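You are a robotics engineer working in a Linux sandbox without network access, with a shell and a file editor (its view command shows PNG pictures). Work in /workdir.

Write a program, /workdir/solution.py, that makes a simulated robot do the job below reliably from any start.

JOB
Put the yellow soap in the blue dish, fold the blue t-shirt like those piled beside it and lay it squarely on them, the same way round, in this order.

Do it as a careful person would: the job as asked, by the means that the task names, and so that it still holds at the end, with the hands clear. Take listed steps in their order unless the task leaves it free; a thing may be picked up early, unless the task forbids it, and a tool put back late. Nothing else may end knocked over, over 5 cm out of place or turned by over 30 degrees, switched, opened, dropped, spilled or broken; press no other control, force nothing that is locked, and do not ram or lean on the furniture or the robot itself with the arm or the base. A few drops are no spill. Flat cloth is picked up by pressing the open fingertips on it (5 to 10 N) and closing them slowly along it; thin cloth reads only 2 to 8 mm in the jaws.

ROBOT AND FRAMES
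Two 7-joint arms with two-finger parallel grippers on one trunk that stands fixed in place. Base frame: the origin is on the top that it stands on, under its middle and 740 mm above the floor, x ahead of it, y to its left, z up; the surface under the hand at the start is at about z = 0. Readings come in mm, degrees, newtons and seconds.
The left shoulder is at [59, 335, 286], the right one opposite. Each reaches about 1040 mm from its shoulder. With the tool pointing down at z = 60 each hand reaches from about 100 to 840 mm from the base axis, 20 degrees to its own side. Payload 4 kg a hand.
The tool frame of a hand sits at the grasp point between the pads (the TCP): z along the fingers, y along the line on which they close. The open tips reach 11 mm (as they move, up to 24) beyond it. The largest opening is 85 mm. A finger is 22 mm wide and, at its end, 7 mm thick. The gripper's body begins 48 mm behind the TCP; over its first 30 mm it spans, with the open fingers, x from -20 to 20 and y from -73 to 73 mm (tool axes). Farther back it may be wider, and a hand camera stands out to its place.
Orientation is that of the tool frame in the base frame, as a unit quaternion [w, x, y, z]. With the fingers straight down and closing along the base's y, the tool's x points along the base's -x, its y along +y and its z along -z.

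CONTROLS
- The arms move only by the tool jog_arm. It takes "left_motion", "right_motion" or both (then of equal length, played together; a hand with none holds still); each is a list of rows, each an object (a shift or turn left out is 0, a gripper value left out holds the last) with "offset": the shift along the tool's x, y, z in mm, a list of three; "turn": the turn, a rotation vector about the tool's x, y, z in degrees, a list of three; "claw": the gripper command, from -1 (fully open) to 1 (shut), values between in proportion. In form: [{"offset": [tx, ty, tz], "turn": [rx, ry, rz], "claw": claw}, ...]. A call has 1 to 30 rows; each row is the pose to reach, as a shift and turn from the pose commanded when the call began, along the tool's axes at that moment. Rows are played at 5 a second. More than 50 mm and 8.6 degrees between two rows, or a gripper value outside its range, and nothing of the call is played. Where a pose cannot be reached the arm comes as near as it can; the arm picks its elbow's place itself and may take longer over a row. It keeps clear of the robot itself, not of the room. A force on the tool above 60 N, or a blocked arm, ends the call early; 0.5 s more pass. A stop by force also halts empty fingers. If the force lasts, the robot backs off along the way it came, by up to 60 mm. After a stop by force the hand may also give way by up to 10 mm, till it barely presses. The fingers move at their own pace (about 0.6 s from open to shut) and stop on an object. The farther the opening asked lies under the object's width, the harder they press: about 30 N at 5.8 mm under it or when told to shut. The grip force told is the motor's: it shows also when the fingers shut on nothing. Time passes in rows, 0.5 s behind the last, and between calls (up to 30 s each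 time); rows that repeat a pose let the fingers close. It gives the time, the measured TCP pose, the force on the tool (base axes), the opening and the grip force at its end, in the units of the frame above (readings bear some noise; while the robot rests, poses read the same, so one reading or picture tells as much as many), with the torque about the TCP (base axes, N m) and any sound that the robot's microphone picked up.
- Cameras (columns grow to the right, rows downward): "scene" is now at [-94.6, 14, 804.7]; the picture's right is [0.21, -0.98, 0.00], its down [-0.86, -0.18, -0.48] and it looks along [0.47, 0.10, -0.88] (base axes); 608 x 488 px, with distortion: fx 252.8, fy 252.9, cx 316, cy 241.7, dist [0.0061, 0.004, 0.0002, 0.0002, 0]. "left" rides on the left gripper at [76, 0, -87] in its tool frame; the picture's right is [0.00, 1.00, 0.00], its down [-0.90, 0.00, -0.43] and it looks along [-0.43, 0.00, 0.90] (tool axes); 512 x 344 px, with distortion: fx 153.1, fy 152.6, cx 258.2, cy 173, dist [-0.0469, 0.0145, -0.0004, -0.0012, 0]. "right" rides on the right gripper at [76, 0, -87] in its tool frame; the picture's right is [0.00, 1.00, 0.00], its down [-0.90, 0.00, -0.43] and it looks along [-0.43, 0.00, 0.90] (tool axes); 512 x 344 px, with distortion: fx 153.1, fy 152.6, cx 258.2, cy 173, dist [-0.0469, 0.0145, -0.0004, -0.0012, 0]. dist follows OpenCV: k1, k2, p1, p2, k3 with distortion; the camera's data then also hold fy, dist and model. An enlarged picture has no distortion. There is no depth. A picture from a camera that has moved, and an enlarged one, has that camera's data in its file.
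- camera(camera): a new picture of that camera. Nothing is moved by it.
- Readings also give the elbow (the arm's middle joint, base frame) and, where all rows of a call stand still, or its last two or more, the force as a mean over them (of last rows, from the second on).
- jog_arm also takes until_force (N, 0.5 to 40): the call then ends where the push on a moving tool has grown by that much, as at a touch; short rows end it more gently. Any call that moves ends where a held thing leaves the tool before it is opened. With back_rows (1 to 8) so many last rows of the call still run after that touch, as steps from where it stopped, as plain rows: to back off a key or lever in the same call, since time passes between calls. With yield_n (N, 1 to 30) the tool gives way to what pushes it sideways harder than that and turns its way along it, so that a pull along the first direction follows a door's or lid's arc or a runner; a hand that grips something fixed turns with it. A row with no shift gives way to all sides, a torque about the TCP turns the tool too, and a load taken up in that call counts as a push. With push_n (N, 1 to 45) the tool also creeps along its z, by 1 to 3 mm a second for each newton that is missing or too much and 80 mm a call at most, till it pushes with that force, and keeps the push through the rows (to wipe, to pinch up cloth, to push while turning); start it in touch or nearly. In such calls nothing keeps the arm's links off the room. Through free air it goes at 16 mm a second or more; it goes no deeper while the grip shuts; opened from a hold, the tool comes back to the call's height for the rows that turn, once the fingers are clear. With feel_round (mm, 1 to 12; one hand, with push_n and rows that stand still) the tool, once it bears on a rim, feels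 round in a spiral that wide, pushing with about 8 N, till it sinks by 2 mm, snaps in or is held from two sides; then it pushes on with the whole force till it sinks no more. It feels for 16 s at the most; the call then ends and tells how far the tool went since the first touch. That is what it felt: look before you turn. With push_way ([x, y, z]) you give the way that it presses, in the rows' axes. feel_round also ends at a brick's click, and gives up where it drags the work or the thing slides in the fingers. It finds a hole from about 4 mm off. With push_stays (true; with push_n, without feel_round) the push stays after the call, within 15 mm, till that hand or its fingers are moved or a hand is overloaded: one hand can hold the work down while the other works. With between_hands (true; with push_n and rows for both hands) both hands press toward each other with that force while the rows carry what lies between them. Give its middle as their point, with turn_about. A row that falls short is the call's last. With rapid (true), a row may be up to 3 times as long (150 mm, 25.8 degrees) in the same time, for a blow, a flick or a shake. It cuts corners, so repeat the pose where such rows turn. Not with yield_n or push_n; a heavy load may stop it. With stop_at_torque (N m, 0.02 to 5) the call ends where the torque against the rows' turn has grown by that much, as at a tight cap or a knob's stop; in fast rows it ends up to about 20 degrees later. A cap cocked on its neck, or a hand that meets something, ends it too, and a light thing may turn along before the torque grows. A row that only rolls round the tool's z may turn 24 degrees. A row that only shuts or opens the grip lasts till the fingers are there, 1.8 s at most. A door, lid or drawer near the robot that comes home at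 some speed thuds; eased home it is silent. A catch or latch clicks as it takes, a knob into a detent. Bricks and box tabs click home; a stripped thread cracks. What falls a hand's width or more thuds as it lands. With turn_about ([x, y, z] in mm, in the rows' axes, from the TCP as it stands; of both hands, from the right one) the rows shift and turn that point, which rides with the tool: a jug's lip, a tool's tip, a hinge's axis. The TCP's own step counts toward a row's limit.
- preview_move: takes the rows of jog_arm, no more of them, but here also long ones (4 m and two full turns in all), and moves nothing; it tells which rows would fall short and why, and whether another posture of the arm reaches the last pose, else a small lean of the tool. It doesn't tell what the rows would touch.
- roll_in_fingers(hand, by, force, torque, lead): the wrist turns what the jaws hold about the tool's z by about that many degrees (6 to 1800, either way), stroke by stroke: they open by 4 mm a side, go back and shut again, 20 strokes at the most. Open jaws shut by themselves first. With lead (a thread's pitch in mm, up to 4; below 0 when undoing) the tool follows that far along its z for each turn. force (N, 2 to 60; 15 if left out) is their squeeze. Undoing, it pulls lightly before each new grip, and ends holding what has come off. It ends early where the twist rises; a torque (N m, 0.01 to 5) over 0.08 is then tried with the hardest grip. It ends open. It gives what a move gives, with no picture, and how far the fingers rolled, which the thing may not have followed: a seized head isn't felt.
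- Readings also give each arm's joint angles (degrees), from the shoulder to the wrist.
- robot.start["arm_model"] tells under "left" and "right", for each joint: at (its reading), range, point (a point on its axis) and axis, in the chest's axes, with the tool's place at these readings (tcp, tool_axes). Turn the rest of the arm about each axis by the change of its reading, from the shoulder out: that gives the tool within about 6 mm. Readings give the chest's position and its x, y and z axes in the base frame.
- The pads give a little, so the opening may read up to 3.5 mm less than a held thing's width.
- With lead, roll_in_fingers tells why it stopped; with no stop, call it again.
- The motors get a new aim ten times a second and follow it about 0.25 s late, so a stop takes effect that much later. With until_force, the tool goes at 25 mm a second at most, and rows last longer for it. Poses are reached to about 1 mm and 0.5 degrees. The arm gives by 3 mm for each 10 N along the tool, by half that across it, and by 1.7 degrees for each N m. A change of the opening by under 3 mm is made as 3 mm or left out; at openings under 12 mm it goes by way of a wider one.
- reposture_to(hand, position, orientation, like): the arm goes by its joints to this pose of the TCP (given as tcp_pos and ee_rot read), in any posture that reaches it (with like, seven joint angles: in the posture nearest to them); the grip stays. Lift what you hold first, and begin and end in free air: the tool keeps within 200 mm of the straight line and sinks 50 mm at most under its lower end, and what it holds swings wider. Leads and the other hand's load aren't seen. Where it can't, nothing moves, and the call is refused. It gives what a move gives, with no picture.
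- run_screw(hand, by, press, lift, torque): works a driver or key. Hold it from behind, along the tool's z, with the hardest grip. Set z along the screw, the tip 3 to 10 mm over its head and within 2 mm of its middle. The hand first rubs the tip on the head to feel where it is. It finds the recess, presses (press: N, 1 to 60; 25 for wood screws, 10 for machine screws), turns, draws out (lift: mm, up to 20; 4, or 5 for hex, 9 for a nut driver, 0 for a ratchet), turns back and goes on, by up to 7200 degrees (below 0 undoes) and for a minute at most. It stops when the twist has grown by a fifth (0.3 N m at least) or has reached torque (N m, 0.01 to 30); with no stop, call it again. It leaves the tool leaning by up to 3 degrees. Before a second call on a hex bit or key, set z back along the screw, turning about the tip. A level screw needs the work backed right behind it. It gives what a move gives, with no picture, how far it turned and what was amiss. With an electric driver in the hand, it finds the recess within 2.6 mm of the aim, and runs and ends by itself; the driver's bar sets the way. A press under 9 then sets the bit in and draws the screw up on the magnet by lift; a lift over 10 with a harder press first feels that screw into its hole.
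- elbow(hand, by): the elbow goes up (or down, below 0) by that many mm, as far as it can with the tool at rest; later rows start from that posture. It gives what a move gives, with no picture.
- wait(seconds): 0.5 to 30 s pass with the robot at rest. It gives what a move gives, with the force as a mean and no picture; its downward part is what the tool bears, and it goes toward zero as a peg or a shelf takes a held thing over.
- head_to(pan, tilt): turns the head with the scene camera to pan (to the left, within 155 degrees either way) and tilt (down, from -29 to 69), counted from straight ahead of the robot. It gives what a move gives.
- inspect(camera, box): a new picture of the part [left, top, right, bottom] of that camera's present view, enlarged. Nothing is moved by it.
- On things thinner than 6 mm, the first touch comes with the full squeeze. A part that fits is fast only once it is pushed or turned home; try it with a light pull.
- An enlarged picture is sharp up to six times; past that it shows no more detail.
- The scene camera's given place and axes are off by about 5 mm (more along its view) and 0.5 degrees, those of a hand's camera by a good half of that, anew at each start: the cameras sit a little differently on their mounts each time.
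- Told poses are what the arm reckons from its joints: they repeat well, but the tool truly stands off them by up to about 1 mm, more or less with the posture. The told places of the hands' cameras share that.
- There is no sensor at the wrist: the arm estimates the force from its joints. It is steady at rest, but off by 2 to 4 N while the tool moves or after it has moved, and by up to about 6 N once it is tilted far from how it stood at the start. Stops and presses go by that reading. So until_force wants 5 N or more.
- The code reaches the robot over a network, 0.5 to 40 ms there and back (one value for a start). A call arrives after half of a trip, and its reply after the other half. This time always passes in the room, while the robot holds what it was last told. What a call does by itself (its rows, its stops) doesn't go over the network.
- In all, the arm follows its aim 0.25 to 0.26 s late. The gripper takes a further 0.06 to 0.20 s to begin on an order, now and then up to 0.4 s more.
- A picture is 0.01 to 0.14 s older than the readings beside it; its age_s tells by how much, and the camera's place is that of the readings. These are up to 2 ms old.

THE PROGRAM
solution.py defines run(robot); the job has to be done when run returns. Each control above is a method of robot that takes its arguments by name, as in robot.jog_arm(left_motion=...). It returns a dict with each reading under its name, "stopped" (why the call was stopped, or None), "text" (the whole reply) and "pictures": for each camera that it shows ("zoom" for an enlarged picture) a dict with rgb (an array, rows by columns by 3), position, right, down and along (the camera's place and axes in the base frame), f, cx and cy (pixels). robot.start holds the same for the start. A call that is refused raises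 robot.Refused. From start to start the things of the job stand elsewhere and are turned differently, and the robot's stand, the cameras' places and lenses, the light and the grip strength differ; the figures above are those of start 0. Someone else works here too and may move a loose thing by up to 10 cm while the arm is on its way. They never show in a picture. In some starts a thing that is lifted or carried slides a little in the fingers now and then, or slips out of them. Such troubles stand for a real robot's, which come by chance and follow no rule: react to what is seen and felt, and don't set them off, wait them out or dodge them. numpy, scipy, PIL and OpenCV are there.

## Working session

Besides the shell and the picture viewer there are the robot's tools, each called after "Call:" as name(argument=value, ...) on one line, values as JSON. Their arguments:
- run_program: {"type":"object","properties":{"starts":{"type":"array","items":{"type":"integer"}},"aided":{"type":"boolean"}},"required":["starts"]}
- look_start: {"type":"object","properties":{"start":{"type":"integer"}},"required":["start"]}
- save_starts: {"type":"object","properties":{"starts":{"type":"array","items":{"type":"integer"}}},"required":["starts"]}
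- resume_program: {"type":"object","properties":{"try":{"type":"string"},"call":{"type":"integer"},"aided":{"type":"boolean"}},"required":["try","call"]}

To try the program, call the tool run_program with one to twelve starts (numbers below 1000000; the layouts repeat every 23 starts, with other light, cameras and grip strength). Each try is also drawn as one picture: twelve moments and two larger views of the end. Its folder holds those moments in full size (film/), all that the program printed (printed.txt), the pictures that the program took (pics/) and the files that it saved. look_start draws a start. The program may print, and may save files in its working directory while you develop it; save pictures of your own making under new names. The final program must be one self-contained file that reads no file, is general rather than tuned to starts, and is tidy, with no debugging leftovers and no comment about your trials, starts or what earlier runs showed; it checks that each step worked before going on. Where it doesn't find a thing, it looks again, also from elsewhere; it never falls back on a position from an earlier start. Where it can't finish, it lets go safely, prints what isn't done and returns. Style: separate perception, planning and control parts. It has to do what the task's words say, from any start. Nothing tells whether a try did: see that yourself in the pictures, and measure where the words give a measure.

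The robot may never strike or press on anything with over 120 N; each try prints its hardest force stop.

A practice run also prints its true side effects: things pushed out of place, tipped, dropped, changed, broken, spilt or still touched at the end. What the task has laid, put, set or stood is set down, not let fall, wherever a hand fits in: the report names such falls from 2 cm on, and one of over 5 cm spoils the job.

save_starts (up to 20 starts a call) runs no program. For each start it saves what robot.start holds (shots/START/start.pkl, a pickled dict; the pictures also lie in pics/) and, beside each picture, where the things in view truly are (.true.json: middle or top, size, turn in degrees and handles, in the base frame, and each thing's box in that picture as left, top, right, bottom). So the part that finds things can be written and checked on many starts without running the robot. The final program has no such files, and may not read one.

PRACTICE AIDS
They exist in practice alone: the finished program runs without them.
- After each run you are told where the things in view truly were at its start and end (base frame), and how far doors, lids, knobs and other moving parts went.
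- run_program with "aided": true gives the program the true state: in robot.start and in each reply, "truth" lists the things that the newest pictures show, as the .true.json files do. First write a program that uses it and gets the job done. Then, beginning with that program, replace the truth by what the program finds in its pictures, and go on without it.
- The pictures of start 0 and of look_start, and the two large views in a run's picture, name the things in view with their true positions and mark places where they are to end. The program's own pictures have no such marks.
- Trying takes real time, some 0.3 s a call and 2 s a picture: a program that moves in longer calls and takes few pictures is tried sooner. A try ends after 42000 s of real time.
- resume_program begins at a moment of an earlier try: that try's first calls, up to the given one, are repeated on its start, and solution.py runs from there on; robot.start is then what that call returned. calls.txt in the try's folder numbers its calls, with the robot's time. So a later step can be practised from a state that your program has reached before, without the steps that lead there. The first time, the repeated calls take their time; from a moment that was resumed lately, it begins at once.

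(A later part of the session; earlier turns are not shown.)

```bash
cd /workdir; cat src/e_control.py src/f_job.py
```

```text
# ======================================================================== control

MAX_ROWS = 30
POSTURE_TOLERANCE = 6.0
PINCH_PRESS, TURN_PRESS = 7.0, 10.0
OUT_OF_REACH = 'a pose was out of reach'


class Rig:
    """The robot's controls, in terms of poses in the base frame."""

    def __init__(self, robot):
        self.robot, self.readings = robot, robot.start
        self.arms = {hand: Arm(robot.start, hand) for hand in HANDS}
        self.camera_errors = {}

    def pose(self, hand):
        w, x, y, z = self.readings[hand + '_ee_rot']
        return Pose(np.array(self.readings[hand + '_tcp_pos'], float), Rotation.from_quat([x, y, z, w]))

    def poses(self):
        return {hand: self.pose(hand) for hand in HANDS}

    def joints(self):
        return {hand: np.array(self.readings[hand + '_joint angles'], float) for hand in HANDS}

    def opening(self, hand):
        return self.readings[hand + '_grip_width']

    def view(self, hand, height):
        """What this hand's camera sees now, as a top view of the plane at this height."""
        balls = [ball for other, joints in self.joints().items()
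                 for ball in list(zip(self.arms[other].balls(joints), BALL_RADII))[:20 if other == hand else None]]
        picture = self.robot.camera(camera=hand)['pictures'][hand]
        error = self.pose(hand).rotation.apply(self.camera_errors.get(hand, np.zeros(3)))
        return TopView({**picture, 'position': picture['position'] - error}, balls, height)

    def overview(self, height):
        """What the head's camera sees now, as a top view of the plane at this height."""
        return TopView(self.robot.camera(camera='scene')['pictures']['scene'], [], height, WHOLE_PICTURE)

    def row(self, hand, goal):
        start = self.pose(hand)
        back = start.rotation.inv()
        row = {'offset': back.apply(goal.position - start.position).tolist(),
               'turn': (back * goal.rotation).as_rotvec(degrees=True).tolist()}
        if goal.opening is not None:
            row['claw'] = float(np.clip(1 - 2 * goal.opening / FULL_OPENING, -1, 1))
        return row

    def move(self, paths, step=45.0, **options):
        """Take the hands along their paths together. Gives why they were stopped, or None."""
        rows = in_steps(self.poses(), paths, step)
        while count := len(next(iter(rows.values()))):
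            count = math.ceil(count / math.ceil(count / MAX_ROWS))
            motions = {hand + '_motion': [self.row(hand, pose) for pose in rows[hand][:count]] for hand in rows}
            self.readings = self.robot.jog_arm(**motions, **options)
            if self.readings['stopped']:
                return self.readings['stopped']
            miss = max(np.linalg.norm(self.pose(hand).position - rows[hand][count - 1].position) for hand in rows)
            if miss > 20 and 'push_n' not in options:
                return OUT_OF_REACH
            rows = in_steps(self.poses(), {hand: rows[hand][count:] for hand in rows}, 49.0, 8.5)
        return None

    def must_move(self, paths, step=45.0):
        if stopped := self.move(paths, step):
            raise Failure(stopped)

    def lift_clear(self):
        """Raise the hands that are low, straight up."""
        for _ in range(3):
            low = {hand: [pose.shifted((TRAVEL_HEIGHT - pose.position[2]) * UP)]
                   for hand, pose in self.poses().items() if pose.position[2] < TRAVEL_HEIGHT - 15}
            if low:
                self.move(low)

    def take_posture(self, hand, pose, joints):
        if np.abs(self.joints()[hand] - joints).max() > POSTURE_TOLERANCE:
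            x, y, z, w = pose.rotation.as_quat().tolist()
            with contextlib.suppress(self.robot.Refused):
                self.readings = self.robot.reposture_to(hand=hand, position=pose.position.tolist(),
                                                        orientation=[w, x, y, z], like=joints.tolist())

    def travel(self, hand, trip, sweep):
        """Take one hand through the air to the start of its sweep. Tells whether it is ready to follow it."""
        now, goal = self.pose(hand), sweep.path[0]
        if np.linalg.norm(now.position - goal.position) > 3 or now.angle_to(goal) > 2:
            self.take_posture(hand, trip.path[0], trip.joints[0])
            self.move({hand: trip.path + [goal]}, 49.0)
        self.take_posture(hand, goal, sweep.joints[0])
        ahead = self.arms[hand].sweep(self.joints()[hand], sweep.path)
        return (np.linalg.norm(self.pose(hand).position - goal.position) < 8
                and ahead is not None and ahead.room > min(sweep.room - SAFE_ROOM, 0))

    def approach(self, paths, may_flip=True):
        """Bring the hands to the starts of their paths, a hand without one to rest."""
        count = len(next(iter(paths.values())))
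        paths = {hand: paths.get(hand) or [rest_pose(self.arms[hand])] * count for hand in HANDS}
        self.lift_clear()
        sweeps, room = choose_postures(self.arms, self.joints(), paths, may_flip)
        if room < -10:
            raise Failure('the arms cannot reach there')
        for attempt in range(3):
            trips, way = choose_trips(self.arms, self.joints(), self.poses(), sweeps)
            if attempt or way < min(SAFE_ROOM, room - 5):
                self.withdraw()
                trips, _ = choose_trips(self.arms, self.joints(), self.poses(), sweeps)
            if all(self.travel(hand, trip, sweeps[hand]) for hand, trip in trips.items()):
                return
        raise Failure('the arms found no way there')

    def withdraw(self):
        """Take both hands to their places of rest."""
        self.lift_clear()
        paths = {hand: [rest_pose(self.arms[hand])] for hand in HANDS}
        sweeps, _ = choose_postures(self.arms, self.joints(), paths, may_flip=False)
        if sweeps is None:
            raise Failure('the arms cannot reach their places of rest')
        for hand, trip in choose_trips(self.arms, self.joints(), self.poses(), sweeps)[0].items():
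            self.travel(hand, trip, sweeps[hand])

    def look(self, hand, spot, distance, height, facing=None):
        """A top view of the plane at this height, from this far above the spot."""
        self.approach({hand: [camera_pose(self.arms[hand], spot, height + distance, facing)]}, may_flip=False)
        return self.view(hand, height)

    def feel_down(self, hand, depth, step=4.0):
        """Lower the hand by this much at most. Tells whether it met something."""
        return self.move({hand: [self.pose(hand).shifted(-depth * UP)]}, step, until_force=6) is not None

    def let_go(self, hands=HANDS, opening=60.0):
        """Open the fingers where they are, and go up."""
        self.move({hand: [self.pose(hand).shifted(0, max(opening, self.opening(hand)))] * 2 for hand in hands})
        self.lift_clear()

    def set_down(self):
        """Lower whatever a hand still holds until it rests, and let go of it."""
        holding = [hand for hand in HANDS if self.opening(hand) > 1.0 and self.readings[hand + '_finger_force'] > 1.5]
        if holding:
            depth = min(self.pose(hand).position[2] for hand in holding) - 30
            self.move({hand: [self.pose(hand).shifted(-max(depth, 0) * UP)] for hand in holding}, 5.0, until_force=6)
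            self.let_go(holding)

    def stage(self, paths, name):
        """The poses of this stage of a move of cloth, with the fingers in the order in which they are now."""
        stages = {hand: getattr(path, name) for hand, path in paths.items()}
        return {hand: [pose.flipped() for pose in poses] if poses[0].angle_to(self.pose(hand)) > 90 else poses
                for hand, poses in stages.items()}

    def holds_cloth(self, hand):
        return 1.0 < self.opening(hand) < 25.0

    def reach_cloth(self, paths):
        """Bring the fingertips down on the cloth."""
        self.approach({hand: path.outline() for hand, path in paths.items()})
        self.must_move(self.stage(paths, 'reach'), 30.0)

    def take_cloth(self, paths):
        """Pinch the cloth and lift it a little. Unless every hand then has a good hold, all let go again."""
        self.move(self.stage(paths, 'pinch'), push_n=PINCH_PRESS)
        if all(map(self.holds_cloth, paths)):
            self.carry(self.stage(paths, 'lift'))
        if all(map(self.holds_cloth, paths)):
            return True
        self.let_go(paths)
        return False

    def put_cloth(self, paths):
        self.carry(self.stage(paths, 'carry'))
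        if any(map(self.holds_cloth, paths)):
            self.move(self.stage(paths, 'release'), 25.0)
        else:
            self.let_go(paths)

    def move_cloth(self, paths):
        self.reach_cloth(paths)
        if self.take_cloth(paths):
            self.put_cloth(paths)

    def carry(self, paths):
        """Follow the paths for as long as a hand holds the cloth, leaving out poses that cannot be reached."""
        while stopped := self.move(paths, 35.0):
            holding = [hand for hand in paths if self.holds_cloth(hand)]
            if not holding:
                return
            if len(holding) == len(paths) and stopped != OUT_OF_REACH:
                raise Failure(stopped)
            done = 1 + np.argmin([np.linalg.norm(pose.position - self.pose(holding[0]).position)
                                  for pose in paths[holding[0]]])
            if done == len(paths[holding[0]]):
                return
            paths = {hand: path[done:] for hand, path in paths.items()}

    def slide_cloth(self, paths):
        """Press the open fingertips on the cloth, and take it along over the table."""
        self.reach_cloth(paths)
        self.move(self.stage(paths, 'carry'), push_n=TURN_PRESS)
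        self.lift_clear()


# ======================================================================== the job

LOOKOUTS = ((340, 470), (320, 0), (340, -470), (180, 640), (430, 230), (430, -230), (180, -640))
LOOKOUT_HEIGHT, LOOKING_REACH, PILE_DISTANCE = 500.0, 520.0, 350.0
LARGEST_CAMERA_ERROR = 15.0
TRIES, SOAP_TRIES = 4, 12


def hand_for(spot):
    return 'left' if spot[1] > 180 else 'right'


class Job:
    def __init__(self, robot):
        self.rig = Rig(robot)
        self.survey = []
        self.pile = self.cloth = self.shirt_yaw = self.hem_line = None

    # ------------------------------------------------------------ looking

    def leads(self, find, height, hint):
        """Places worth a close look: the hint, then what pictures from high up show, the earlier ones first."""
        if hint is not None:
            yield hint
        fresh = (self.look_out(np.array([*spot, 0.0])) for spot in LOOKOUTS)
        for view in itertools.chain(list(self.survey), fresh):
            if sighting := find(view.at(height)):
                yield sighting.box.origin

    def look_out(self, spot):
        self.survey.insert(0, self.rig.look(hand_for(spot), spot, LOOKOUT_HEIGHT, 0.0))
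        return self.survey[0]

    def viewer(self, spot):
        """The hand to look at the spot with: the one whose camera is calibrated, if it can get there."""
        return next((hand for hand in self.rig.camera_errors
                     if np.linalg.norm(flat(spot - self.rig.arms[hand].shoulder)) < LOOKING_REACH), hand_for(spot))

    def locate(self, name, find, height, distance, hint=None, facing=None):
        """See the whole thing from right above it."""
        for spot in self.leads(find, height, hint):
            for attempt in range(3):
                try:
                    view = self.rig.look(self.viewer(spot), spot, distance * (1 + 0.07 * attempt), height, facing)
                except Failure:
                    break
                if (sighting := find(view)) is None:
                    break
                if sighting.patch.whole and np.linalg.norm(sighting.box.origin - flat(spot)) < 0.25 * distance:
                    return sighting
                spot = sighting.box.origin
        raise Failure(f'the {name} was not found')

    def locate_pile(self):
        height = self.pile.top if self.pile else PILE_GUESS
        sighting = self.locate('pile', find_pile, height - PILE_EDGE, PILE_DISTANCE, self.pile and self.pile.origin)
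        self.pile = replace(sighting.box, top=height)
        return sighting

    def locate_cloth(self, height, distance, hint=None, facing=0.0):
        self.cloth = self.locate('blue t-shirt', find_cloth, height, distance, hint, facing)
        return self.cloth.patch

    def measure_pile(self):
        """Find the pile, and feel how high it is."""
        sighting = self.locate_pile()
        hand, spot = hand_for(self.pile.origin), self.pile.point(0.2 * self.pile.length, 0)
        above = fingertip_pose(spot + (PILE_GUESS + 45) * UP, np.cross(spot - self.rig.arms[hand].shoulder, UP), 0)
        self.rig.approach({hand: [above.shifted(60 * UP), above]})
        self.rig.must_move({hand: [replace(self.rig.pose(hand), position=above.position)]})
        if not self.rig.feel_down(hand, PILE_GUESS + 40):
            raise Failure('the top of the pile was not felt')
        top = self.rig.pose(hand).position[2] - above.position[2] + PILE_GUESS + 45
        self.pile = replace((find_pile(sighting.view.at(top - PILE_EDGE)) or sighting).box, top=top)

    def calibrate_camera(self):
        """Two looks at the pile, the hand turned opposite ways, disagree by twice the error in the camera's place."""
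        spot, hand = self.pile.origin, hand_for(self.pile.origin)
        outward = azimuth(spot - self.rig.arms[hand].shoulder)
        with contextlib.suppress(Failure):
            first, second = (find_pile(self.rig.look(hand, spot, PILE_DISTANCE, self.pile.top - PILE_EDGE, facing))
                             for facing in (outward + 90, outward - 90))
            if first and second and first.patch.whole and second.patch.whole:
                error = (second.box.origin - first.box.origin) / 2
                if np.linalg.norm(error) < LARGEST_CAMERA_ERROR:
                    self.rig.camera_errors[hand] = self.rig.pose(hand).rotation.inv().apply(error)

    # ------------------------------------------------------------ the soap

    def put_soap_in_dish(self):
        self.measure_pile()
        self.calibrate_camera()
        dish_spot = soap_spot = None
        for _ in range(SOAP_TRIES):
            dish = self.locate('dish', find_dish, DISH_TOP, 210, dish_spot)
            if soap_lies_in(dish):
                return
            if nearby := find_soap(dish.view.at(SOAP_TOP)):
                soap_spot = nearby.box.origin
            soap = self.locate('soap', find_soap, SOAP_TOP, 200, soap_spot).box
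            dish_spot, soap_spot = dish.box.origin, soap.origin
            hand = hand_for(soap.origin)
            outward = azimuth(dish_spot - self.rig.arms[hand].shoulder)
            dish = dish.box.facing(outward + np.clip(wrap(azimuth(dish_spot - soap_spot) - outward), -45, 45))
            if soap := self.pick_soap(hand, soap.facing(outward + wrap(dish.yaw - outward) / 2), dish):
                self.place_soap(hand, soap, dish)
        raise Failure('the soap did not come to lie in the dish')

    def pick_soap(self, hand, soap, dish):
        """Gives where the bar lay, if it is now in the fingers."""
        rig = self.rig
        rig.approach({hand: [camera_pose(rig.arms[hand], soap.origin, 210, soap.yaw)]}, may_flip=False)
        rig.must_move({hand: [camera_pose(rig.arms[hand], soap.origin, 175, soap.yaw)] * 2})
        again = find_soap(rig.view(hand, SOAP_TOP))
        if again is None or not again.patch.whole or abs(wrap(again.box.yaw - soap.yaw, 180)) > 30:
            return None
        soap = again.box.facing(soap.yaw)
        opening = min(soap.width + (12 if dish.outside(soap.origin) < 10 else 24), FULL_OPENING)
        rig.must_move({hand: [replace(soap_hold(soap, height, soap.width), opening=opening) for height in (70, 48)]})
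        rig.feel_down(hand, 48 - SOAP_GRIP_HEIGHT)
        rig.move({hand: [rig.pose(hand).shifted(0, 0)] * 2})
        if not 0.5 * soap.width < rig.opening(hand) < soap.width + 8:
            rig.let_go([hand], opening)
            return None
        return soap

    def place_soap(self, hand, soap, dish):
        """Carry the bar low, see that the dish is still there, and feel the bar down into it, or else back."""
        rig, width = self.rig, self.rig.opening(hand)
        gripped = rig.pose(hand).position[2] - soap_hold(soap, 0, width).position[2]
        high = gripped + soap_lift(soap, dish, self.pile)
        short_of_dish = soap_hold(dish, high, width).shifted(-(CAMERA_OFFSET[0] + 5) * dish.along)
        if not rig.move({hand: [soap_hold(soap, high, width), short_of_dish, short_of_dish]}, 30.0):
            goal = dish if dish_is_at(rig.view(hand, DISH_TOP), dish) else soap
            rig.move({hand: [soap_hold(goal, high, width), soap_hold(goal, gripped + 32, width)]}, 25.0)
        if rig.opening(hand) > width - 10:
            rig.feel_down(hand, rig.pose(hand).position[2] - soap_hold(dish, 2, width).position[2], 3.0)
        rig.let_go([hand], width + 9)

    # ------------------------------------------------------------ the shirt

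    def fold_shirt(self):
        self.fold_sides()
        self.fold_hem()

    def fold_sides(self):
        """Fold both sides in, to a little under the pile's width, as the folds spread when the shirt is lifted.

        The first fold also draws the shirt in between the arms.
        """
        outline = self.locate_cloth(3, 540).outline
        yaw = mirror_axis(outline)
        left, right = (side_edge(outline, Frame(np.zeros(3), yaw), side) for side in (1, -1))
        body = Frame((left.origin + right.origin) / 2, left.yaw + wrap(right.yaw - left.yaw) / 2)
        self.shirt_yaw, self.hem_line = body.yaw, body.origin[0]
        neck = body.point(body.local(outline)[:, 0].min(), 0)
        first = -1 if neck[1] > 0 else 1
        flap = body.local(left.origin)[1] - (self.pile.width - SPREAD) / 2
        self.fold_side(first, flap, first * 10 - neck[1])
        self.fold_side(-first, flap, 0.0)

    def fold_side(self, side, flap, drag):
        """Fold in a flap this wide, having drawn the shirt to the left by `drag`."""
        def edge_on(which):
            edge = side_edge(self.cloth.patch.outline, Frame(np.zeros(3), self.shirt_yaw), which)
            return Frame(edge.point(-self.pile.length, 0), edge.yaw)

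        near, far = edge_on(side), edge_on(-side)
        remaining, skew = far.local(near.origin)[1] - side * flap, wrap(near.yaw - far.yaw)
        goal = far.origin[1] + drag
        for _ in range(TRIES):
            outline, far = self.cloth.patch.outline, edge_on(-side)
            shift = np.array([0, goal - far.origin[1] if drag else 0, 0])
            corner, cuff = find_hem_corner(outline, self.shirt_yaw, side), find_cuff(outline, self.shirt_yaw, side)
            paths = plan_side_fold(corner, cuff, Frame(far.point(0, remaining), far.yaw + skew), side, shift)
            if not paths:
                return
            self.rig.move_cloth(paths)
            self.locate_cloth(6, 540, far.point(0, remaining / 2) + shift)
        raise Failure('a side of the shirt did not stay folded')

    def fold_hem(self):
        """Fold the strip in half. The head's camera tells how it swings as it is drawn ahead, before the fold."""
        for _ in range(TRIES):
            strip, outline = fit_box(self.cloth.patch, self.shirt_yaw), self.cloth.patch.outline
            paths = plan_hem_fold(strip, outline)
            self.rig.reach_cloth(paths)
            before = self.rig.overview(8)
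            if self.rig.take_cloth(paths):
                self.rig.put_cloth(plan_hem_fold(strip, outline, find_swing(before, self.rig.overview(8), strip)))
            outline = self.locate_cloth(12, 380, strip.point(-strip.length / 8, 0)).outline
            self.shirt_yaw = strip.yaw
            if np.ptp(strip.local(outline)[:, 0]) < 1.4 * self.pile.length:
                return
        raise Failure('the hem did not stay folded')

    def pile_shirt(self):
        self.turn_packet()
        pile = self.lay_packet()
        if fault := find_fault(self.cloth, pile):
            raise Failure(fault)

    def turn_packet(self):
        """Turn the folded shirt on the table, so that its folded edge faces the robot."""
        hand = OTHER[hand_for(self.pile.origin)]
        packet = fit_packet(self.cloth.patch, self.shirt_yaw)
        goal = np.array([self.hem_line - packet.length / 2 - 10, 100 * np.sign(self.pile.origin[1]), 0])
        angle = -SIDE[hand] * 180 - packet.yaw
        for _ in range(TRIES):
            self.rig.slide_cloth({hand: plan_turn(packet, goal, angle)})
            packet = fit_packet(self.locate_cloth(12, 380, goal), -0.1 * angle)
            angle, self.shirt_yaw = -packet.yaw, packet.yaw
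            if abs(angle) < 15 and np.linalg.norm(packet.origin - goal) < 40:
                return
        raise Failure('the folded shirt could not be turned')

    def lay_packet(self):
        """Take the folded shirt over to the pile. Gives the last sighting of the bare pile."""
        for _ in range(TRIES):
            pile = self.locate_pile()
            packet, outline = fit_packet(self.cloth.patch, self.shirt_yaw), self.cloth.patch.outline
            self.rig.move_cloth({hand: plan_lay(self.rig.arms, hand, packet, outline, self.pile) for hand in HANDS})
            self.locate_cloth(self.pile.top + 16, 330, self.pile.origin, facing=None)
            if self.pile.outside(self.cloth.box.origin) < 0:
                return pile
            left_behind = fit_packet(self.locate_cloth(12, 380, packet.origin), packet.yaw)
            if np.linalg.norm(left_behind.origin - packet.origin) > 50:
                raise Failure('the folded shirt slipped out on the way')
        raise Failure('the folded shirt could not be gripped')


def run(robot):
    job = Job(robot)
    steps = [('putting the soap in the dish', job.put_soap_in_dish), ('folding the t-shirt', job.fold_shirt),
             ('laying the t-shirt squarely on the pile', job.pile_shirt)]
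    try:
        while steps:
            steps[0][1]()
            steps.pop(0)
    except (Failure, robot.Refused) as why:
        print(f"Not done: {', '.join(name for name, _ in steps)} ({why}).")
    finally:
        for tidy_up in (job.rig.set_down, job.rig.withdraw):
            with contextlib.suppress(Failure, robot.Refused):
                tidy_up()
```

View /workdir/dev/final_039.png

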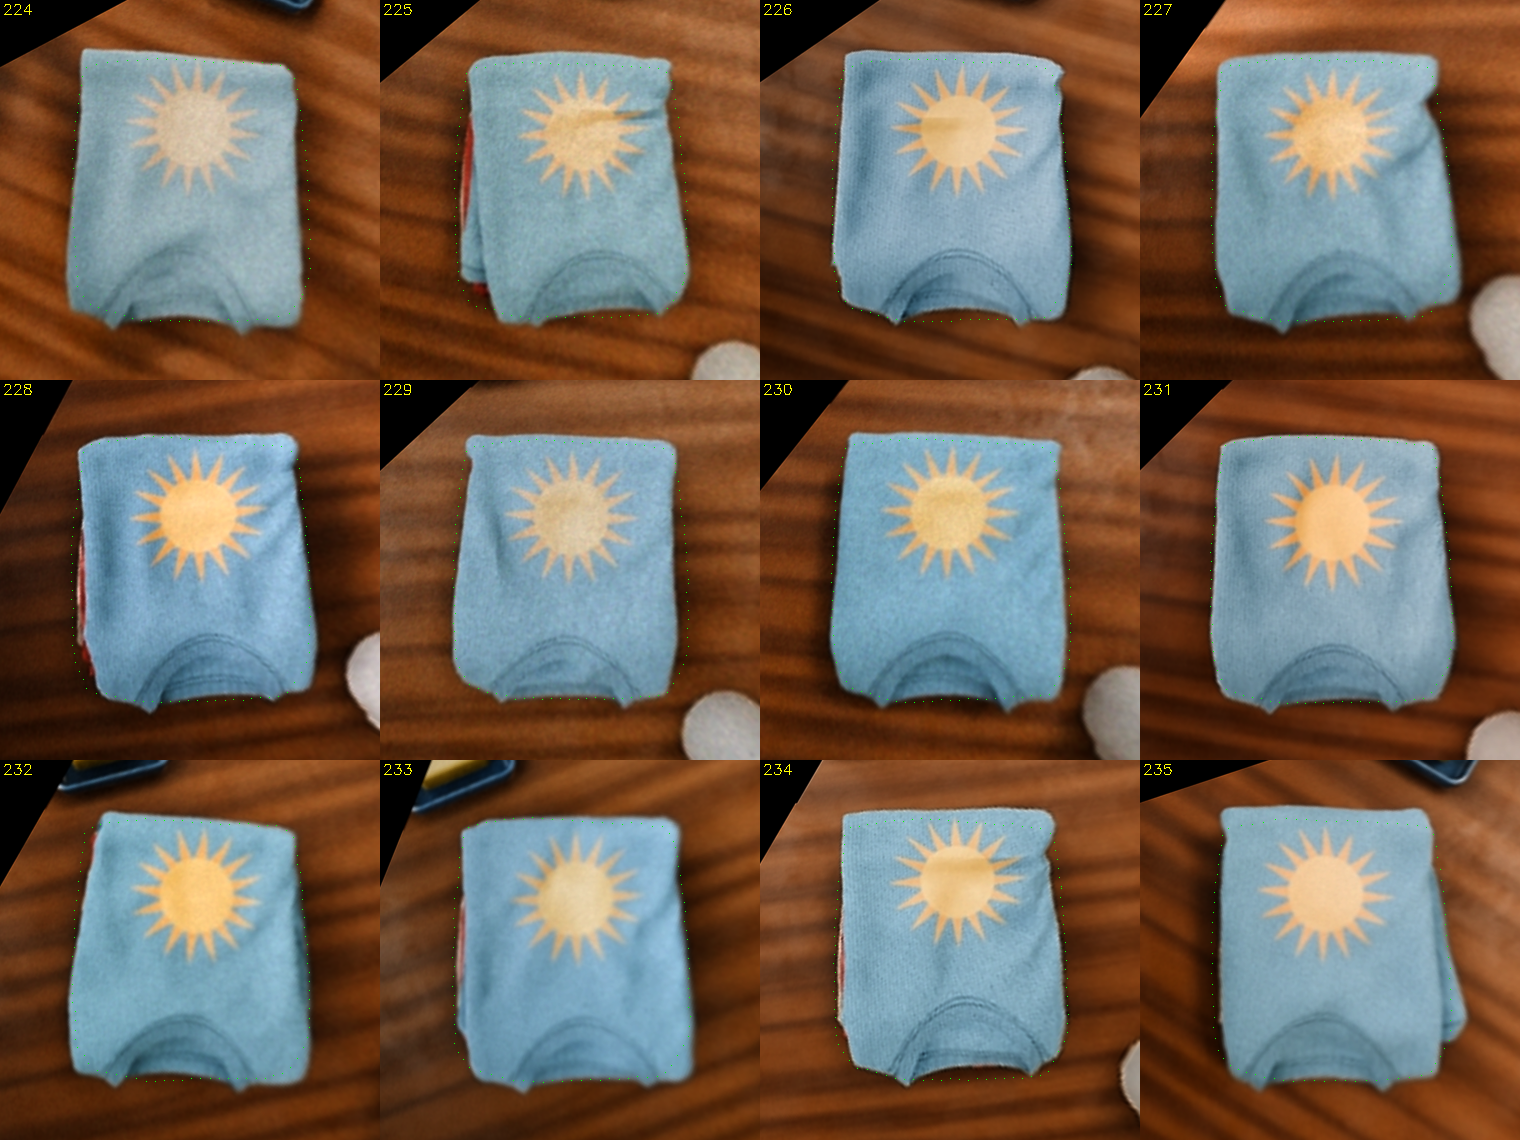

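```bash
cd /workdir; cat dev/shear.py; echo ------; cat dev/shear2.py; echo ------; cat dev/log.py; echo -----; cat src/build.sh; ls runs | tail -30; df -h . | tail -1; nproc
```

```text
"""shear.py RUN...: hem against neck, sideways, on the table and on the pile"""
import sys, glob, pickle, re
sys.path.insert(0,'/workdir/dev')
from cl import *
exec(open('/workdir/src/c_arms.py').read()+open('/workdir/src/d_plans.py').read())
st=pickle.load(open('/workdir/shots/0/start.pkl','rb')); arms={h:Arm(st,h) for h in HANDS}
A=[]
for run in sys.argv[1:]:
  for d in sorted(glob.glob(f'/workdir/runs/{run}_start*')):
    fs=sorted(glob.glob(d+'/cloth*.pkl'),key=lambda f:int(f.split('cloth')[-1][:-4]))
    if len(fs)<6: continue
    D=[pickle.load(open(f,'rb')) for f in fs]; k=[i for i,x in enumerate(D) if x['height']>40]
    if not k: continue
    k=k[0]; row=[int(run),int(d.split('start')[-1])]
    pi=D[k]['truth']['folded red t-shirt']; P=Box(flat(pi['centre']),pi['yaw']-90,233,210,41)
    for j,flip in ((k-2,1),(k-1,-1),(k,1)):
        t=D[j]['truth']['blue t-shirt']; patch=cloth_patch(TopView(D[j]['picture'],D[j]['balls'],D[j]['height']))
        F=P if j==k else fit_packet(patch,0); O=F.local(np.array(t['own_corners'])); n=F.local(np.array(t['neck']))
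        s=-1 if j==k-2 else 1
        o=F.local(patch.outline); e=1 if j!=k-1 else -1
        fr=lambda v:np.abs(o[(np.abs(o[:,1]-v)<15)&(e*o[:,0]>0),0]).mean()
        hl,hr=sorted(O[:2],key=lambda q:-s*q[1])
        row+=[s*O[:2,1].mean(),s*n[1],s*(fr(60)-fr(-60)),e*(hl[0]-hr[0])]
    p0=reaching_pose(arms,'right',P.point(-125,-60,285),P,28,0); p1=reaching_pose(arms,'right',P.point(92,-60,64),P,28,30)
    row+=[P.yaw,*(math.degrees(math.asin(-p.rotation.apply(UP)@P.along)) for p in (p0,p1))]
    A.append(row)
A=np.array(A); np.save('/tmp/shear.npy',A); np.set_printoptions(precision=2,suppress=True,linewidth=220)
names='hem0 neck0 edge0 hemskew0 hem1 neck1 edge1 hemskew1 hem2 neck2 edge2 hemskew2 yaw pitch0 pitch1'.split()
X=A[:,2:]; print(len(A)); print('mean',dict(zip(names,X.mean(0).round(1).tolist()))); print('sd',dict(zip(names,X.std(0).round(1).tolist())))
rel=[X[:,i]-X[:,i+1] for i in (0,4,8)]; print('rel mean',[r.mean().round(1) for r in rel],'sd',[r.std().round(1) for r in rel])
for nm,y in (('rel2',rel[2]),('rel2-rel1',rel[2]-rel[1]),('hem2',X[:,8]),('neck2',X[:,9])):
    print(nm,{n:round(np.corrcoef(y,x)[0,1],2) for n,x in zip(names+['rel0','rel1'],[*X.T,rel[0],rel[1]]) if not n.endswith('2')})
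------
"""shear2.py RUN...: what in the strip foretells where hem and neck end on the pile"""
import sys, glob, pickle, re
sys.path.insert(0,'/workdir/dev')
from cl import *
A=[]
for run in sys.argv[1:]:
  for d in sorted(glob.glob(f'/workdir/runs/{run}_start*')):
    fs=sorted(glob.glob(d+'/cloth*.pkl'),key=lambda f:int(f.split('cloth')[-1][:-4]))
    D=[pickle.load(open(f,'rb')) for f in fs]; k=[i for i,x in enumerate(D) if x['height']>40]
    if not k or k[0]!=5: continue
    row=[int(run),int(d.split('start')[-1])]
    pi=D[5]['truth']['folded red t-shirt']; P=Box(flat(pi['centre']),pi['yaw']-90,233,210,41)
    for j in (2,3,4,5):
        t=D[j]['truth']['blue t-shirt']; patch=cloth_patch(TopView(D[j]['picture'],D[j]['balls'],D[j]['height']))
        F=P if j==5 else fit_box(patch,3) if j==2 else fit_packet(patch,0); O=F.local(np.array(t['own_corners'])); n=F.local(np.array(t['neck']))
        s=-1 if j<4 else 1; o=F.local(patch.outline)
        def sides(u):
            m=np.abs(o[:,0]-u)<15; return np.array([o[m&(o[:,1]>0),1].mean(),o[m&(o[:,1]<0),1].mean()])
        row+=[s*O[:2,1].mean(),s*n[1],abs(O[0,1]-O[1,1]),s*O[2:,1].mean()]
        if j==2: row+=[s*sides(u).mean() for u in (-190,-100,0,100,200)]+[F.width]
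        if j==5: b=fit_packet(patch,P.yaw); row+=[b.outside(patch.outline[b.local(patch.outline)[:,0]>-b.length/2]).max(),b.yaw-P.yaw,np.ptp(sides(-60)),np.ptp(sides(80))]
    A.append(row)
A=np.array(A); np.save('/tmp/shear2.npy',A)
N='hemS neckS gapS slvS m-190 m-100 m0 m100 m200 widthS hemF neckF gapF slvF hemT neckT gapT slvT hemP neckP gapP slvP stick yawerr wback wfront'.split(); X=dict(zip(N,A[:,2:].T))
print(len(A)); print(*[f'{n} {x.mean():.1f}±{x.std():.1f}' for n,x in X.items()],sep=' | ')
X['relP']=X['hemP']-X['neckP']; X['relS']=X['hemS']-X['neckS']; X['relF']=X['hemF']-X['neckF']; X['dF']=X['relF']-X['relS']; X['dT']=X['hemT']-X['neckT']-X['relF']; X['shear']=X['relP']-X['relS']
print(*[f'{n} {X[n].mean():.1f}±{X[n].std():.1f}' for n in ('relS','relF','dF','dT','relP','shear')],sep=' | ')
for y in ('relP','shear','hemP','neckP','gapP','stick','yawerr'):
    print(y,*[f'{n}:{c:.2f}' for n,x in X.items() if n!=y and abs(c:=np.corrcoef(X[y],x)[0,1])>0.3])
------


# ---- practice overlay: logging
import time, pickle, builtins, traceback, os
T0 = time.time(); _LOG = open('log.txt', 'w', buffering=1); TRUTH = {}; STATE = {'n': 0}
def log(*a): builtins.print(*a, file=_LOG)
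def rr(x): return np.round(np.asarray(x, float)).astype(int).tolist()
class Spy:
    def __init__(s, r): s.r = r; s.start = r.start; s.Refused = r.Refused
    def __getattr__(s, k):
        def call(**kw):
            STATE['n'] += 1
            try: rep = getattr(s.r, k)(**kw)
            except s.r.Refused as e:
                log(STATE['n'], k, 'REFUSED', e); raise
            for t in rep.get('truth') or []: TRUTH[t['name']] = t
            if 'clock' in rep and k != 'camera':
                hs = [h for h in HANDS if h + '_motion' in kw or kw.get('hand') == h]
                log(STATE['n'], k[:3], f"t={rep['clock']} real={time.time()-T0:.0f}", *[f"{h[0].upper()}{rr(rep[h+'_tcp_pos'])} F{rr(rep[h+'_wrist_force'])} w={rep[h+'_grip_width']} g={rep[h+'_finger_force']}" for h in hs], f"E{round(rep['left_elbow'][0])}",
                    *[x for x in kw if 'motion' not in x and k == 'jog_arm'], rep['stopped'] or '', *[l for l in rep['text'].split('\n') if 'reach' in l or 'short' in l or 'would' in l or 'ound' in l])
            return rep
        return call
_locate = Job.locate
def locate(self, name, *a, **k):
    s = _locate(self, name, *a, **k); b = s.box
    t = TRUTH.get({'pile': 'folded red t-shirt', 'dish': 'blue dish', 'soap': 'yellow soap'}.get(name, name))
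    log('SEEN', name, rr(b.origin[:2]), rr([b.yaw, b.length, b.width]), 'truth', t and {k: (rr(v) if not isinstance(v, str) else v) for k, v in t.items() if k != 'name' and not isinstance(v, dict)})
    if 't-shirt' in name:
        STATE['v'] = STATE.get('v', 0) + 1
        pickle.dump({'picture': s.view.picture, 'balls': s.view.balls, 'height': s.view.height, 'truth': dict(TRUTH), 'box': (b.origin, b.yaw)}, open(f'cloth{STATE["v"]}.pkl', 'wb'))
    return s
Job.locate = locate
def which(robot):
    for s in range(20):
        if np.allclose(pickle.load(open(f'/workdir/shots/{s}/start.pkl', 'rb'))['left_tcp_pos'], robot.start['left_tcp_pos'], atol=1): return s
def snap(rig, name, cam='scene'):
    if 'Fake' in type(rig.robot.r).__name__: return
    p = rig.robot.camera(camera=cam)['pictures'][cam]; cv2.imwrite(f'v_{name}.png', p['rgb'][:, :, ::-1])
def zoom_at(rig, name, point, half=60, cam='scene'):
    if 'Fake' in type(rig.robot.r).__name__: return
    p = rig.robot.start['pictures'][cam]; d = point - np.array(p['position'])
    c = p['cx'] + p['f'] * (d @ p['right']) / (d @ p['along']); r = p['cy'] + p['f'] * (d @ p['down']) / (d @ p['along'])
    p = rig.robot.inspect(camera=cam, box=[max(int(c - half), 0), max(int(r - half), 0), int(c + half), int(r + half)])['pictures']['zoom']; cv2.imwrite(f'v_{name}.png', p['rgb'][:, :, ::-1])
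def tips(rig): return {h: p.position + 24 * p.rotation.apply(UP) for h, p in rig.poses().items()}
def sample(rig, name, frame=None):
    T = tips(rig); mid = (T['left'] + T['right']) / 2
    zoom_at(rig, name, mid - 100 * UP, 80); t = TRUTH.get('blue t-shirt')
    F = frame or Frame(mid, azimuth(T['left'] - T['right']) - 90)
    if t and 'neck' in t: log('SAMPLE', name, rig.readings['clock'], 'tips', *[rr([*F.local(T[h]), T[h][2]]) for h in HANDS], 'neck', rr([*F.local(np.array(t['neck'])), t['neck'][2]]), 'own', *[rr([*F.local(np.array(q)), q[2]]) for q in t['own_corners']])
-----
#!/bin/sh
# build.sh [overlay]: solution.py from the parts, with a practice overlay if given
cd /workdir; cat src/a_geometry.py src/b_perception.py src/c_arms.py src/d_plans.py src/e_control.py src/f_job.py $@ > solution.py
031_start213
031_start214
031_start215
031_start216
031_start217
031_start218
031_start219
031_start220
031_start221
031_start222
031_start223
032_start214
033_start214
034_start214
035_start214
036_start214
037_start214
038_start214
039_start224
039_start225
039_start226
039_start227
039_start228
039_start229
039_start230
039_start231
039_start232
039_start233
039_start234
039_start235
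/dev/vda        252G  3.3G   78G   5% /
2
```

```bash
cd /workdir; cat dev/chk2.py; echo ------; cat dev/fin.py; echo ------; cat dev/upk.py; echo ------; cat dev/o_t1.py; echo -----; cat dev/o_r2.py
```

```text
"""chk2.py RUN starts: find_fault on the saved pictures (works for unaided runs too)"""
import sys, glob, json, pickle
sys.path.insert(0,'/workdir/dev')
exec(open('/workdir/src/a_geometry.py').read()+open('/workdir/src/b_perception.py').read()+open('/workdir/dev/extra.py').read())
r=lambda x: np.round(x).astype(int).tolist()
def load(f):
    p=json.load(open(f[:-3]+'json')); p['rgb']=cv2.imread(f)[:,:,::-1].copy(); return p
def last_views(run,s):
    fs=[f for f in sorted(glob.glob(f'/workdir/runs/{run}_start{s}/pics/*.png')) if f.endswith(('left.png','right.png')) and '/000_' not in f]
    shirt=find_cloth(TopView(load(fs[-1]),[],57))
    for f in fs[::-1][1:]:
        pile=find_pile(TopView(load(f),[],31))
        if pile and pile.patch.whole: return shirt,pile
if __name__=='__main__':
  for s in sys.argv[2:]:
    shirt,pile=last_views(sys.argv[1],s); b=fit_packet(shirt.patch,pile.box.yaw); o=shirt.patch.outline
    E=pile.box.extents(pile.patch.outline); low,high=pile.box.extents(o)-E
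    print(s,'pile',r(E[1]-E[0]),'low',r(low),'high',r(high),'size',r(high-low),'fit',r([b.length,b.width]),r([b.length-pile.box.length,b.width-pile.box.width]),'yaw',r(b.yaw-pile.box.yaw),'stick',r(b.outside(o[b.local(o)[:,0]>-b.length/2]).max()),find_fault(shirt,pile))
------
"""fin.py RUN starts: the last picture of each try as a top view in the frame of the pile as last seen"""
import sys; sys.path.insert(0,'/workdir/dev')
from chk2 import last_views
from cl import *
ims=[]; size,rad=380,170
for s in sys.argv[2:]:
    shirt,pile=last_views(sys.argv[1],s); im,px=crop(shirt.view.picture,pile.box.origin,pile.box.yaw,57,rad,size/2/rad); im=cv2.resize(im,(size,size))
    g=im.astype(np.float32); m=np.percentile(g[size//3:2*size//3,size//3:2*size//3,1],70); im=np.clip(255*(g/m*0.8)**1.6,0,255).astype(np.uint8)
    for q in pile.patch.outline[::4]: cv2.circle(im,px(np.r_[q,0]),0,(0,255,0),-1)
    cv2.putText(im,s,(2,14),0,.5,(255,255,0)); ims.append(im)
while len(ims)%4: ims.append(ims[0]*0)
cv2.imwrite('/workdir/dev/m.png',np.vstack([np.hstack(ims[i:i+4]) for i in range(0,len(ims),4)])[:,:,::-1])
------
"""upk.py RUN starts: strip, folded, turned packet of unaided runs"""
import sys; sys.path.insert(0,'/workdir/dev')
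from chk2 import load
from cl import *
ims=[]; size=380
for s in sys.argv[2:]:
    fs=[f for f in sorted(glob.glob(f'/workdir/runs/{sys.argv[1]}_start{s}/pics/*.png')) if f.endswith(('left.png','right.png')) and '/000_' not in f]
    for f,z,rad in ((fs[-5],6,270),(fs[-4],12,170),(fs[-3],12,170),(fs[-1],57,190)):
        p=load(f); c=find_cloth(TopView(p,[],z)); b=fit_packet(c.patch,0) if z>6 else fit_box(c.patch,0)
        im,px=crop(p,b.origin,0,z,rad,size/2/rad); im=cv2.resize(im,(size,size)); print(s,z,np.round([*b.origin[:2],b.yaw,b.length,b.width]))
        g=im.astype(np.float32); m=np.percentile(g[size//3:2*size//3,size//3:2*size//3,1],70); im=np.clip(255*(g/m*0.8)**1.6,0,255).astype(np.uint8)
        cv2.putText(im,s,(2,14),0,.5,(255,255,0)); ims.append(im)
cv2.imwrite('/workdir/dev/m.png',np.vstack([np.hstack(ims[i:i+4]) for i in range(0,len(ims),4)])[:,:,::-1])
------

# ---- resume experiment: tuck
def plan_tuck(packet, side, u, out, support, pitch=50.0, lean=15.0, deep=8.0):
    fingers = finger_way(packet, -side * lean, pitch)
    closing = unit(np.cross(fingers, packet.across))
    way = ((out + 8, 80), (out + 8, 20), (out + 8, -4), (out / 2, 0), (0, 6), (-deep, 7), (-deep, 7), (out + 4, 7), (out + 8, 80))
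    return [fingertip_pose(packet.point(u, side * (packet.width / 2 + 11 + v), support + z), closing, 0, fingers) for v, z in way]
def bulges(shirt, pile):
    packet = fit_packet(shirt.patch, pile.yaw); o = packet.local(shirt.patch.outline); o = o[o[:, 0] > -packet.length / 2]
    return packet, {side: (o[np.argmax(side * o[:, 1]), 0], (side * o[:, 1]).max() - packet.width / 2) for side in (1, -1)}
def resumed(robot, layout):
    st = pickle.load(open(f'/workdir/shots/{layout}/start.pkl', 'rb'))
    spy = Spy(robot); spy.start = {**st, **robot.start}
    return Job(spy)
def look(job, tag):
    job.locate_cloth(job.pile.top + 16, 330, job.pile.origin, facing=None)
    packet, b = bulges(job.cloth, job.pile)
    log('BULGE', tag, rr([packet.length, packet.width]), rr(job.pile.local(packet.origin)), rr(packet.yaw - job.pile.yaw), {k: rr(v) for k, v in b.items()})
    return packet, b
def run(robot):
    try:
        job = resumed(robot, 4); rig = job.rig
        job.pile = Box(np.array([231., 537, 0]), -8, 234, 211, 41); rig.camera_errors['left'] = np.zeros(3)
        packet, b = look(job, 'before')
        for k in range(2):
            side = max(b, key=lambda s: b[s][1]); u, out = b[side]
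            if out < 8: break
            path = plan_tuck(packet, side, u + 10, out, job.pile.top)
            rig.approach({'left': path})
            if path[0].angle_to(rig.pose('left')) > 90: path = [p.flipped() for p in path]
            log('MOVE', rig.move({'left': path[:3]}, 20.0)); snap(rig, f'a{k}', 'left')
            log('MOVE', rig.move({'left': path[3:7]}, 5.0)); snap(rig, f'b{k}', 'left')
            log('MOVE', rig.move({'left': path[7:]}, 20.0))
            packet, b = look(job, f'after{k}')
    except Exception: log(traceback.format_exc())
-----
import json
SRC = '/workdir/runs/031_start214/pics/'
def saved(name, error=np.zeros(3)):
    p = json.load(open(SRC + name + '_left.json')); p['rgb'] = cv2.imread(SRC + name + '_left.png')[:, :, ::-1].copy()
    y = np.array(p['right']); x = -0.9 * np.array(p['down']) - 0.43 * np.array(p['along']); x = unit(x); R = np.array([x, y, np.cross(x, y)]).T
    p['position'] = np.array(p['position']) - R @ error; return p, R
def restore(job, top=41.0):
    (a, _), (b, R) = saved('024'), saved('030')
    e = R.T @ ((find_pile(TopView(b, [], top - 10)).box.origin - find_pile(TopView(a, [], top - 10)).box.origin) / 2)
    job.rig.camera_errors['left'] = e
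    job.cloth = find_cloth(TopView(saved('128', e)[0], [], 12)); pile = find_pile(TopView(saved('132', e)[0], [], top - 10))
    job.pile = replace(pile.box, top=top); packet = fit_packet(job.cloth.patch, 0)
    log('RESTORED', np.round(e, 1), job.pile, packet); return pile, packet
def state(job, name, pictures=True):
    rig = job.rig; T = tips(rig); F = job.pile
    zoom_at(rig, name, F.point(0, 0, 100), 65)
    if pictures: snap(rig, name + 'R', 'right'); snap(rig, name + 'L', 'left')
    t = TRUTH.get('blue t-shirt'); L = lambda q: rr([*F.local(np.array(q)), q[2]])
    if t: log('STATE', name, 'tips', *[L(T[h]) for h in HANDS], 'centre', L(t['centre']), 'neck', L(t['neck']), 'own', *map(L, t['own_corners']), 'corners', *map(L, t['corners']), 'top', t['top_z'])
def zoom_at(rig, name, point, half=60, cam='scene'):
    p = json.load(open(SRC + '000_scene.json')); d = point - np.array(p['position'])
    c = p['cx'] + p['f'] * (d @ p['right']) / (d @ p['along']); r = p['cy'] + p['f'] * (d @ p['down']) / (d @ p['along'])
    p = rig.robot.inspect(camera=cam, box=[max(int(c - half), 0), max(int(r - half), 0), int(c + half), int(r + half)])['pictures']['zoom']; cv2.imwrite(f'v_{name}.png', p['rgb'][:, :, ::-1])
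def experiment(job, pile, packet):
    rig = job.rig; log('GRIP', rig.opening('left'), rig.opening('right'))
    paths = {h: plan_lay(rig.arms, h, packet, job.cloth.patch.outline, job.pile) for h in HANDS}
    log('LIFT MISS', *[np.round(rig.pose(h).position - paths[h].lift[0].position, 1) for h in HANDS])
    rig.carry(rig.stage(paths, 'carry')); state(job, 'held')
    rig.move(rig.stage(paths, 'release'), 25.0); state(job, 'free')
    job.locate_cloth(job.pile.top + 16, 330, job.pile.origin, facing=None); log('FAULT', find_fault(job.cloth, pile))
def run(robot):
    try:
        job = Job(Spy(robot)); experiment(job, *restore(job))
    except Exception: log(traceback.format_exc())
```

```bash
cd /workdir; ls runs | sed 's/_start.*//' | uniq -c | tail -22; python dev/shear2.py 022 023 027 029 2>&1 | tail -12; python dev/chk2.py 039 224 225 226 227 228 229 230 231 232 233 234 235; python dev/upk.py 039 225 235 227
```

```text
     12 017
      4 018
     12 019
     12 020
     12 021
     12 022
     12 023
     12 024
     12 025
      1 026
     12 027
     12 029
     12 030
     12 031
      1 032
      1 033
      1 034
      1 035
      1 036
      1 037
      1 038
     12 039
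48
hemS 1.8±2.9 | neckS -5.5±5.4 | gapS 46.6±9.7 | slvS 3.4±4.7 | m-190 -2.3±1.9 | m-100 0.6±0.7 | m0 0.6±0.5 | m100 -0.0±0.4 | m200 0.6±1.1 | widthS 200.1±6.3 | hemF 4.3±4.2 | neckF -3.2±5.6 | gapF 55.0±9.7 | slvF 4.3±4.5 | hemT 1.8±4.4 | neckT -3.7±4.7 | gapT 49.4±8.6 | slvT 4.2±5.0 | hemP -3.4±9.4 | neckP -2.2±11.5 | gapP 115.0±19.0 | slvP 0.7±6.0 | stick 6.9±2.4 | yawerr -0.2±2.5 | wback 214.9±11.3 | wfront 198.0±7.5
relS 7.3±6.8 | relF 7.5±6.8 | dF 0.2±3.9 | dT -2.1±1.4 | relP -1.2±14.2 | shear -8.5±11.3
relP neckS:-0.69 neckF:-0.71 hemT:0.32 neckT:-0.61 slvT:0.43 hemP:0.59 neckP:-0.75 yawerr:0.49 relS:0.62 relF:0.61 shear:0.88
shear neckS:-0.31 neckF:-0.39 neckT:-0.32 hemP:0.59 neckP:-0.61 yawerr:0.37 relP:0.88
hemP slvP:0.39 relP:0.59 relF:0.32 shear:0.59
neckP neckS:0.63 neckF:0.65 neckT:0.62 slvT:-0.37 yawerr:-0.80 relP:-0.75 relS:-0.55 relF:-0.50 shear:-0.61
gapP gapS:0.47 widthS:0.43 gapF:0.46 gapT:0.52 stick:0.35 wback:0.59 wfront:0.43
stick gapP:0.35 wback:0.49
yawerr neckS:-0.44 gapS:0.31 slvS:0.31 neckF:-0.43 neckT:-0.44 slvT:0.30 neckP:-0.80 relP:0.49 relS:0.40 relF:0.32 shear:0.37
224 pile [236, 214] low [-11, 6] high [9, 5] size [19, -1] fit [240, 204] [6, -5] yaw -3 stick 7 None
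225 pile [230, 210] low [-5, 0] high [9, -5] size [14, -5] fit [228, 187] [1, -18] yaw 6 stick 15 None
226 pile [236, 216] low [-1, 0] high [8, 0] size [9, 0] fit [235, 207] [2, -3] yaw 0 stick 4 None
227 pile [236, 216] low [-11, -11] high [11, 0] size [22, 11] fit [245, 213] [11, 1] yaw 3 stick 8 None
228 pile [238, 215] low [-10, -8] high [8, -1] size [18, 6] fit [243, 205] [9, -6] yaw 4 stick 6 None
229 pile [233, 212] low [-6, 10] high [5, 0] size [10, -10] fit [234, 194] [4, -13] yaw -2 stick 4 None
230 pile [237, 215] low [-6, 4] high [5, 2] size [11, -2] fit [237, 204] [4, -6] yaw -1 stick 5 None
231 pile [240, 217] low [-7, -5] high [1, 0] size [8, 5] fit [240, 212] [3, 0] yaw 0 stick 7 None
232 pile [235, 213] low [-13, -5] high [11, 8] size [24, 12] fit [244, 209] [13, 1] yaw -1 stick 9 None
233 pile [237, 213] low [-8, -5] high [1, -3] size [10, 2] fit [238, 202] [5, -7] yaw 3 stick 9 None
234 pile [235, 211] low [-3, 2] high [9, -5] size [12, -7] fit [234, 194] [3, -12] yaw 2 stick 6 None
235 pile [236, 216] low [-7, -13] high [12, -7] size [19, 6] fit [244, 206] [11, -4] yaw 1 stick 14 None
225 6 [312.   7.   5. 478. 179.]
225 12 [228.   4.   5. 233. 182.]
225 12 [426.  99.  -3. 233. 178.]
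225 57 [234. 537.  16. 228. 187.]
235 6 [325.  10.   3. 485. 191.]
235 12 [240.  19.   5. 235. 192.]
235 12 [438. 101.  -4. 235. 189.]
235 57 [255. 545.  31. 244. 206.]
227 6 [328.  19.   2. 486. 199.]
227 12 [247.  22.   2. 241. 201.]
227 12 [440. 104.  -4. 239. 194.]
227 57 [210. 524.   1. 245. 213.]
```

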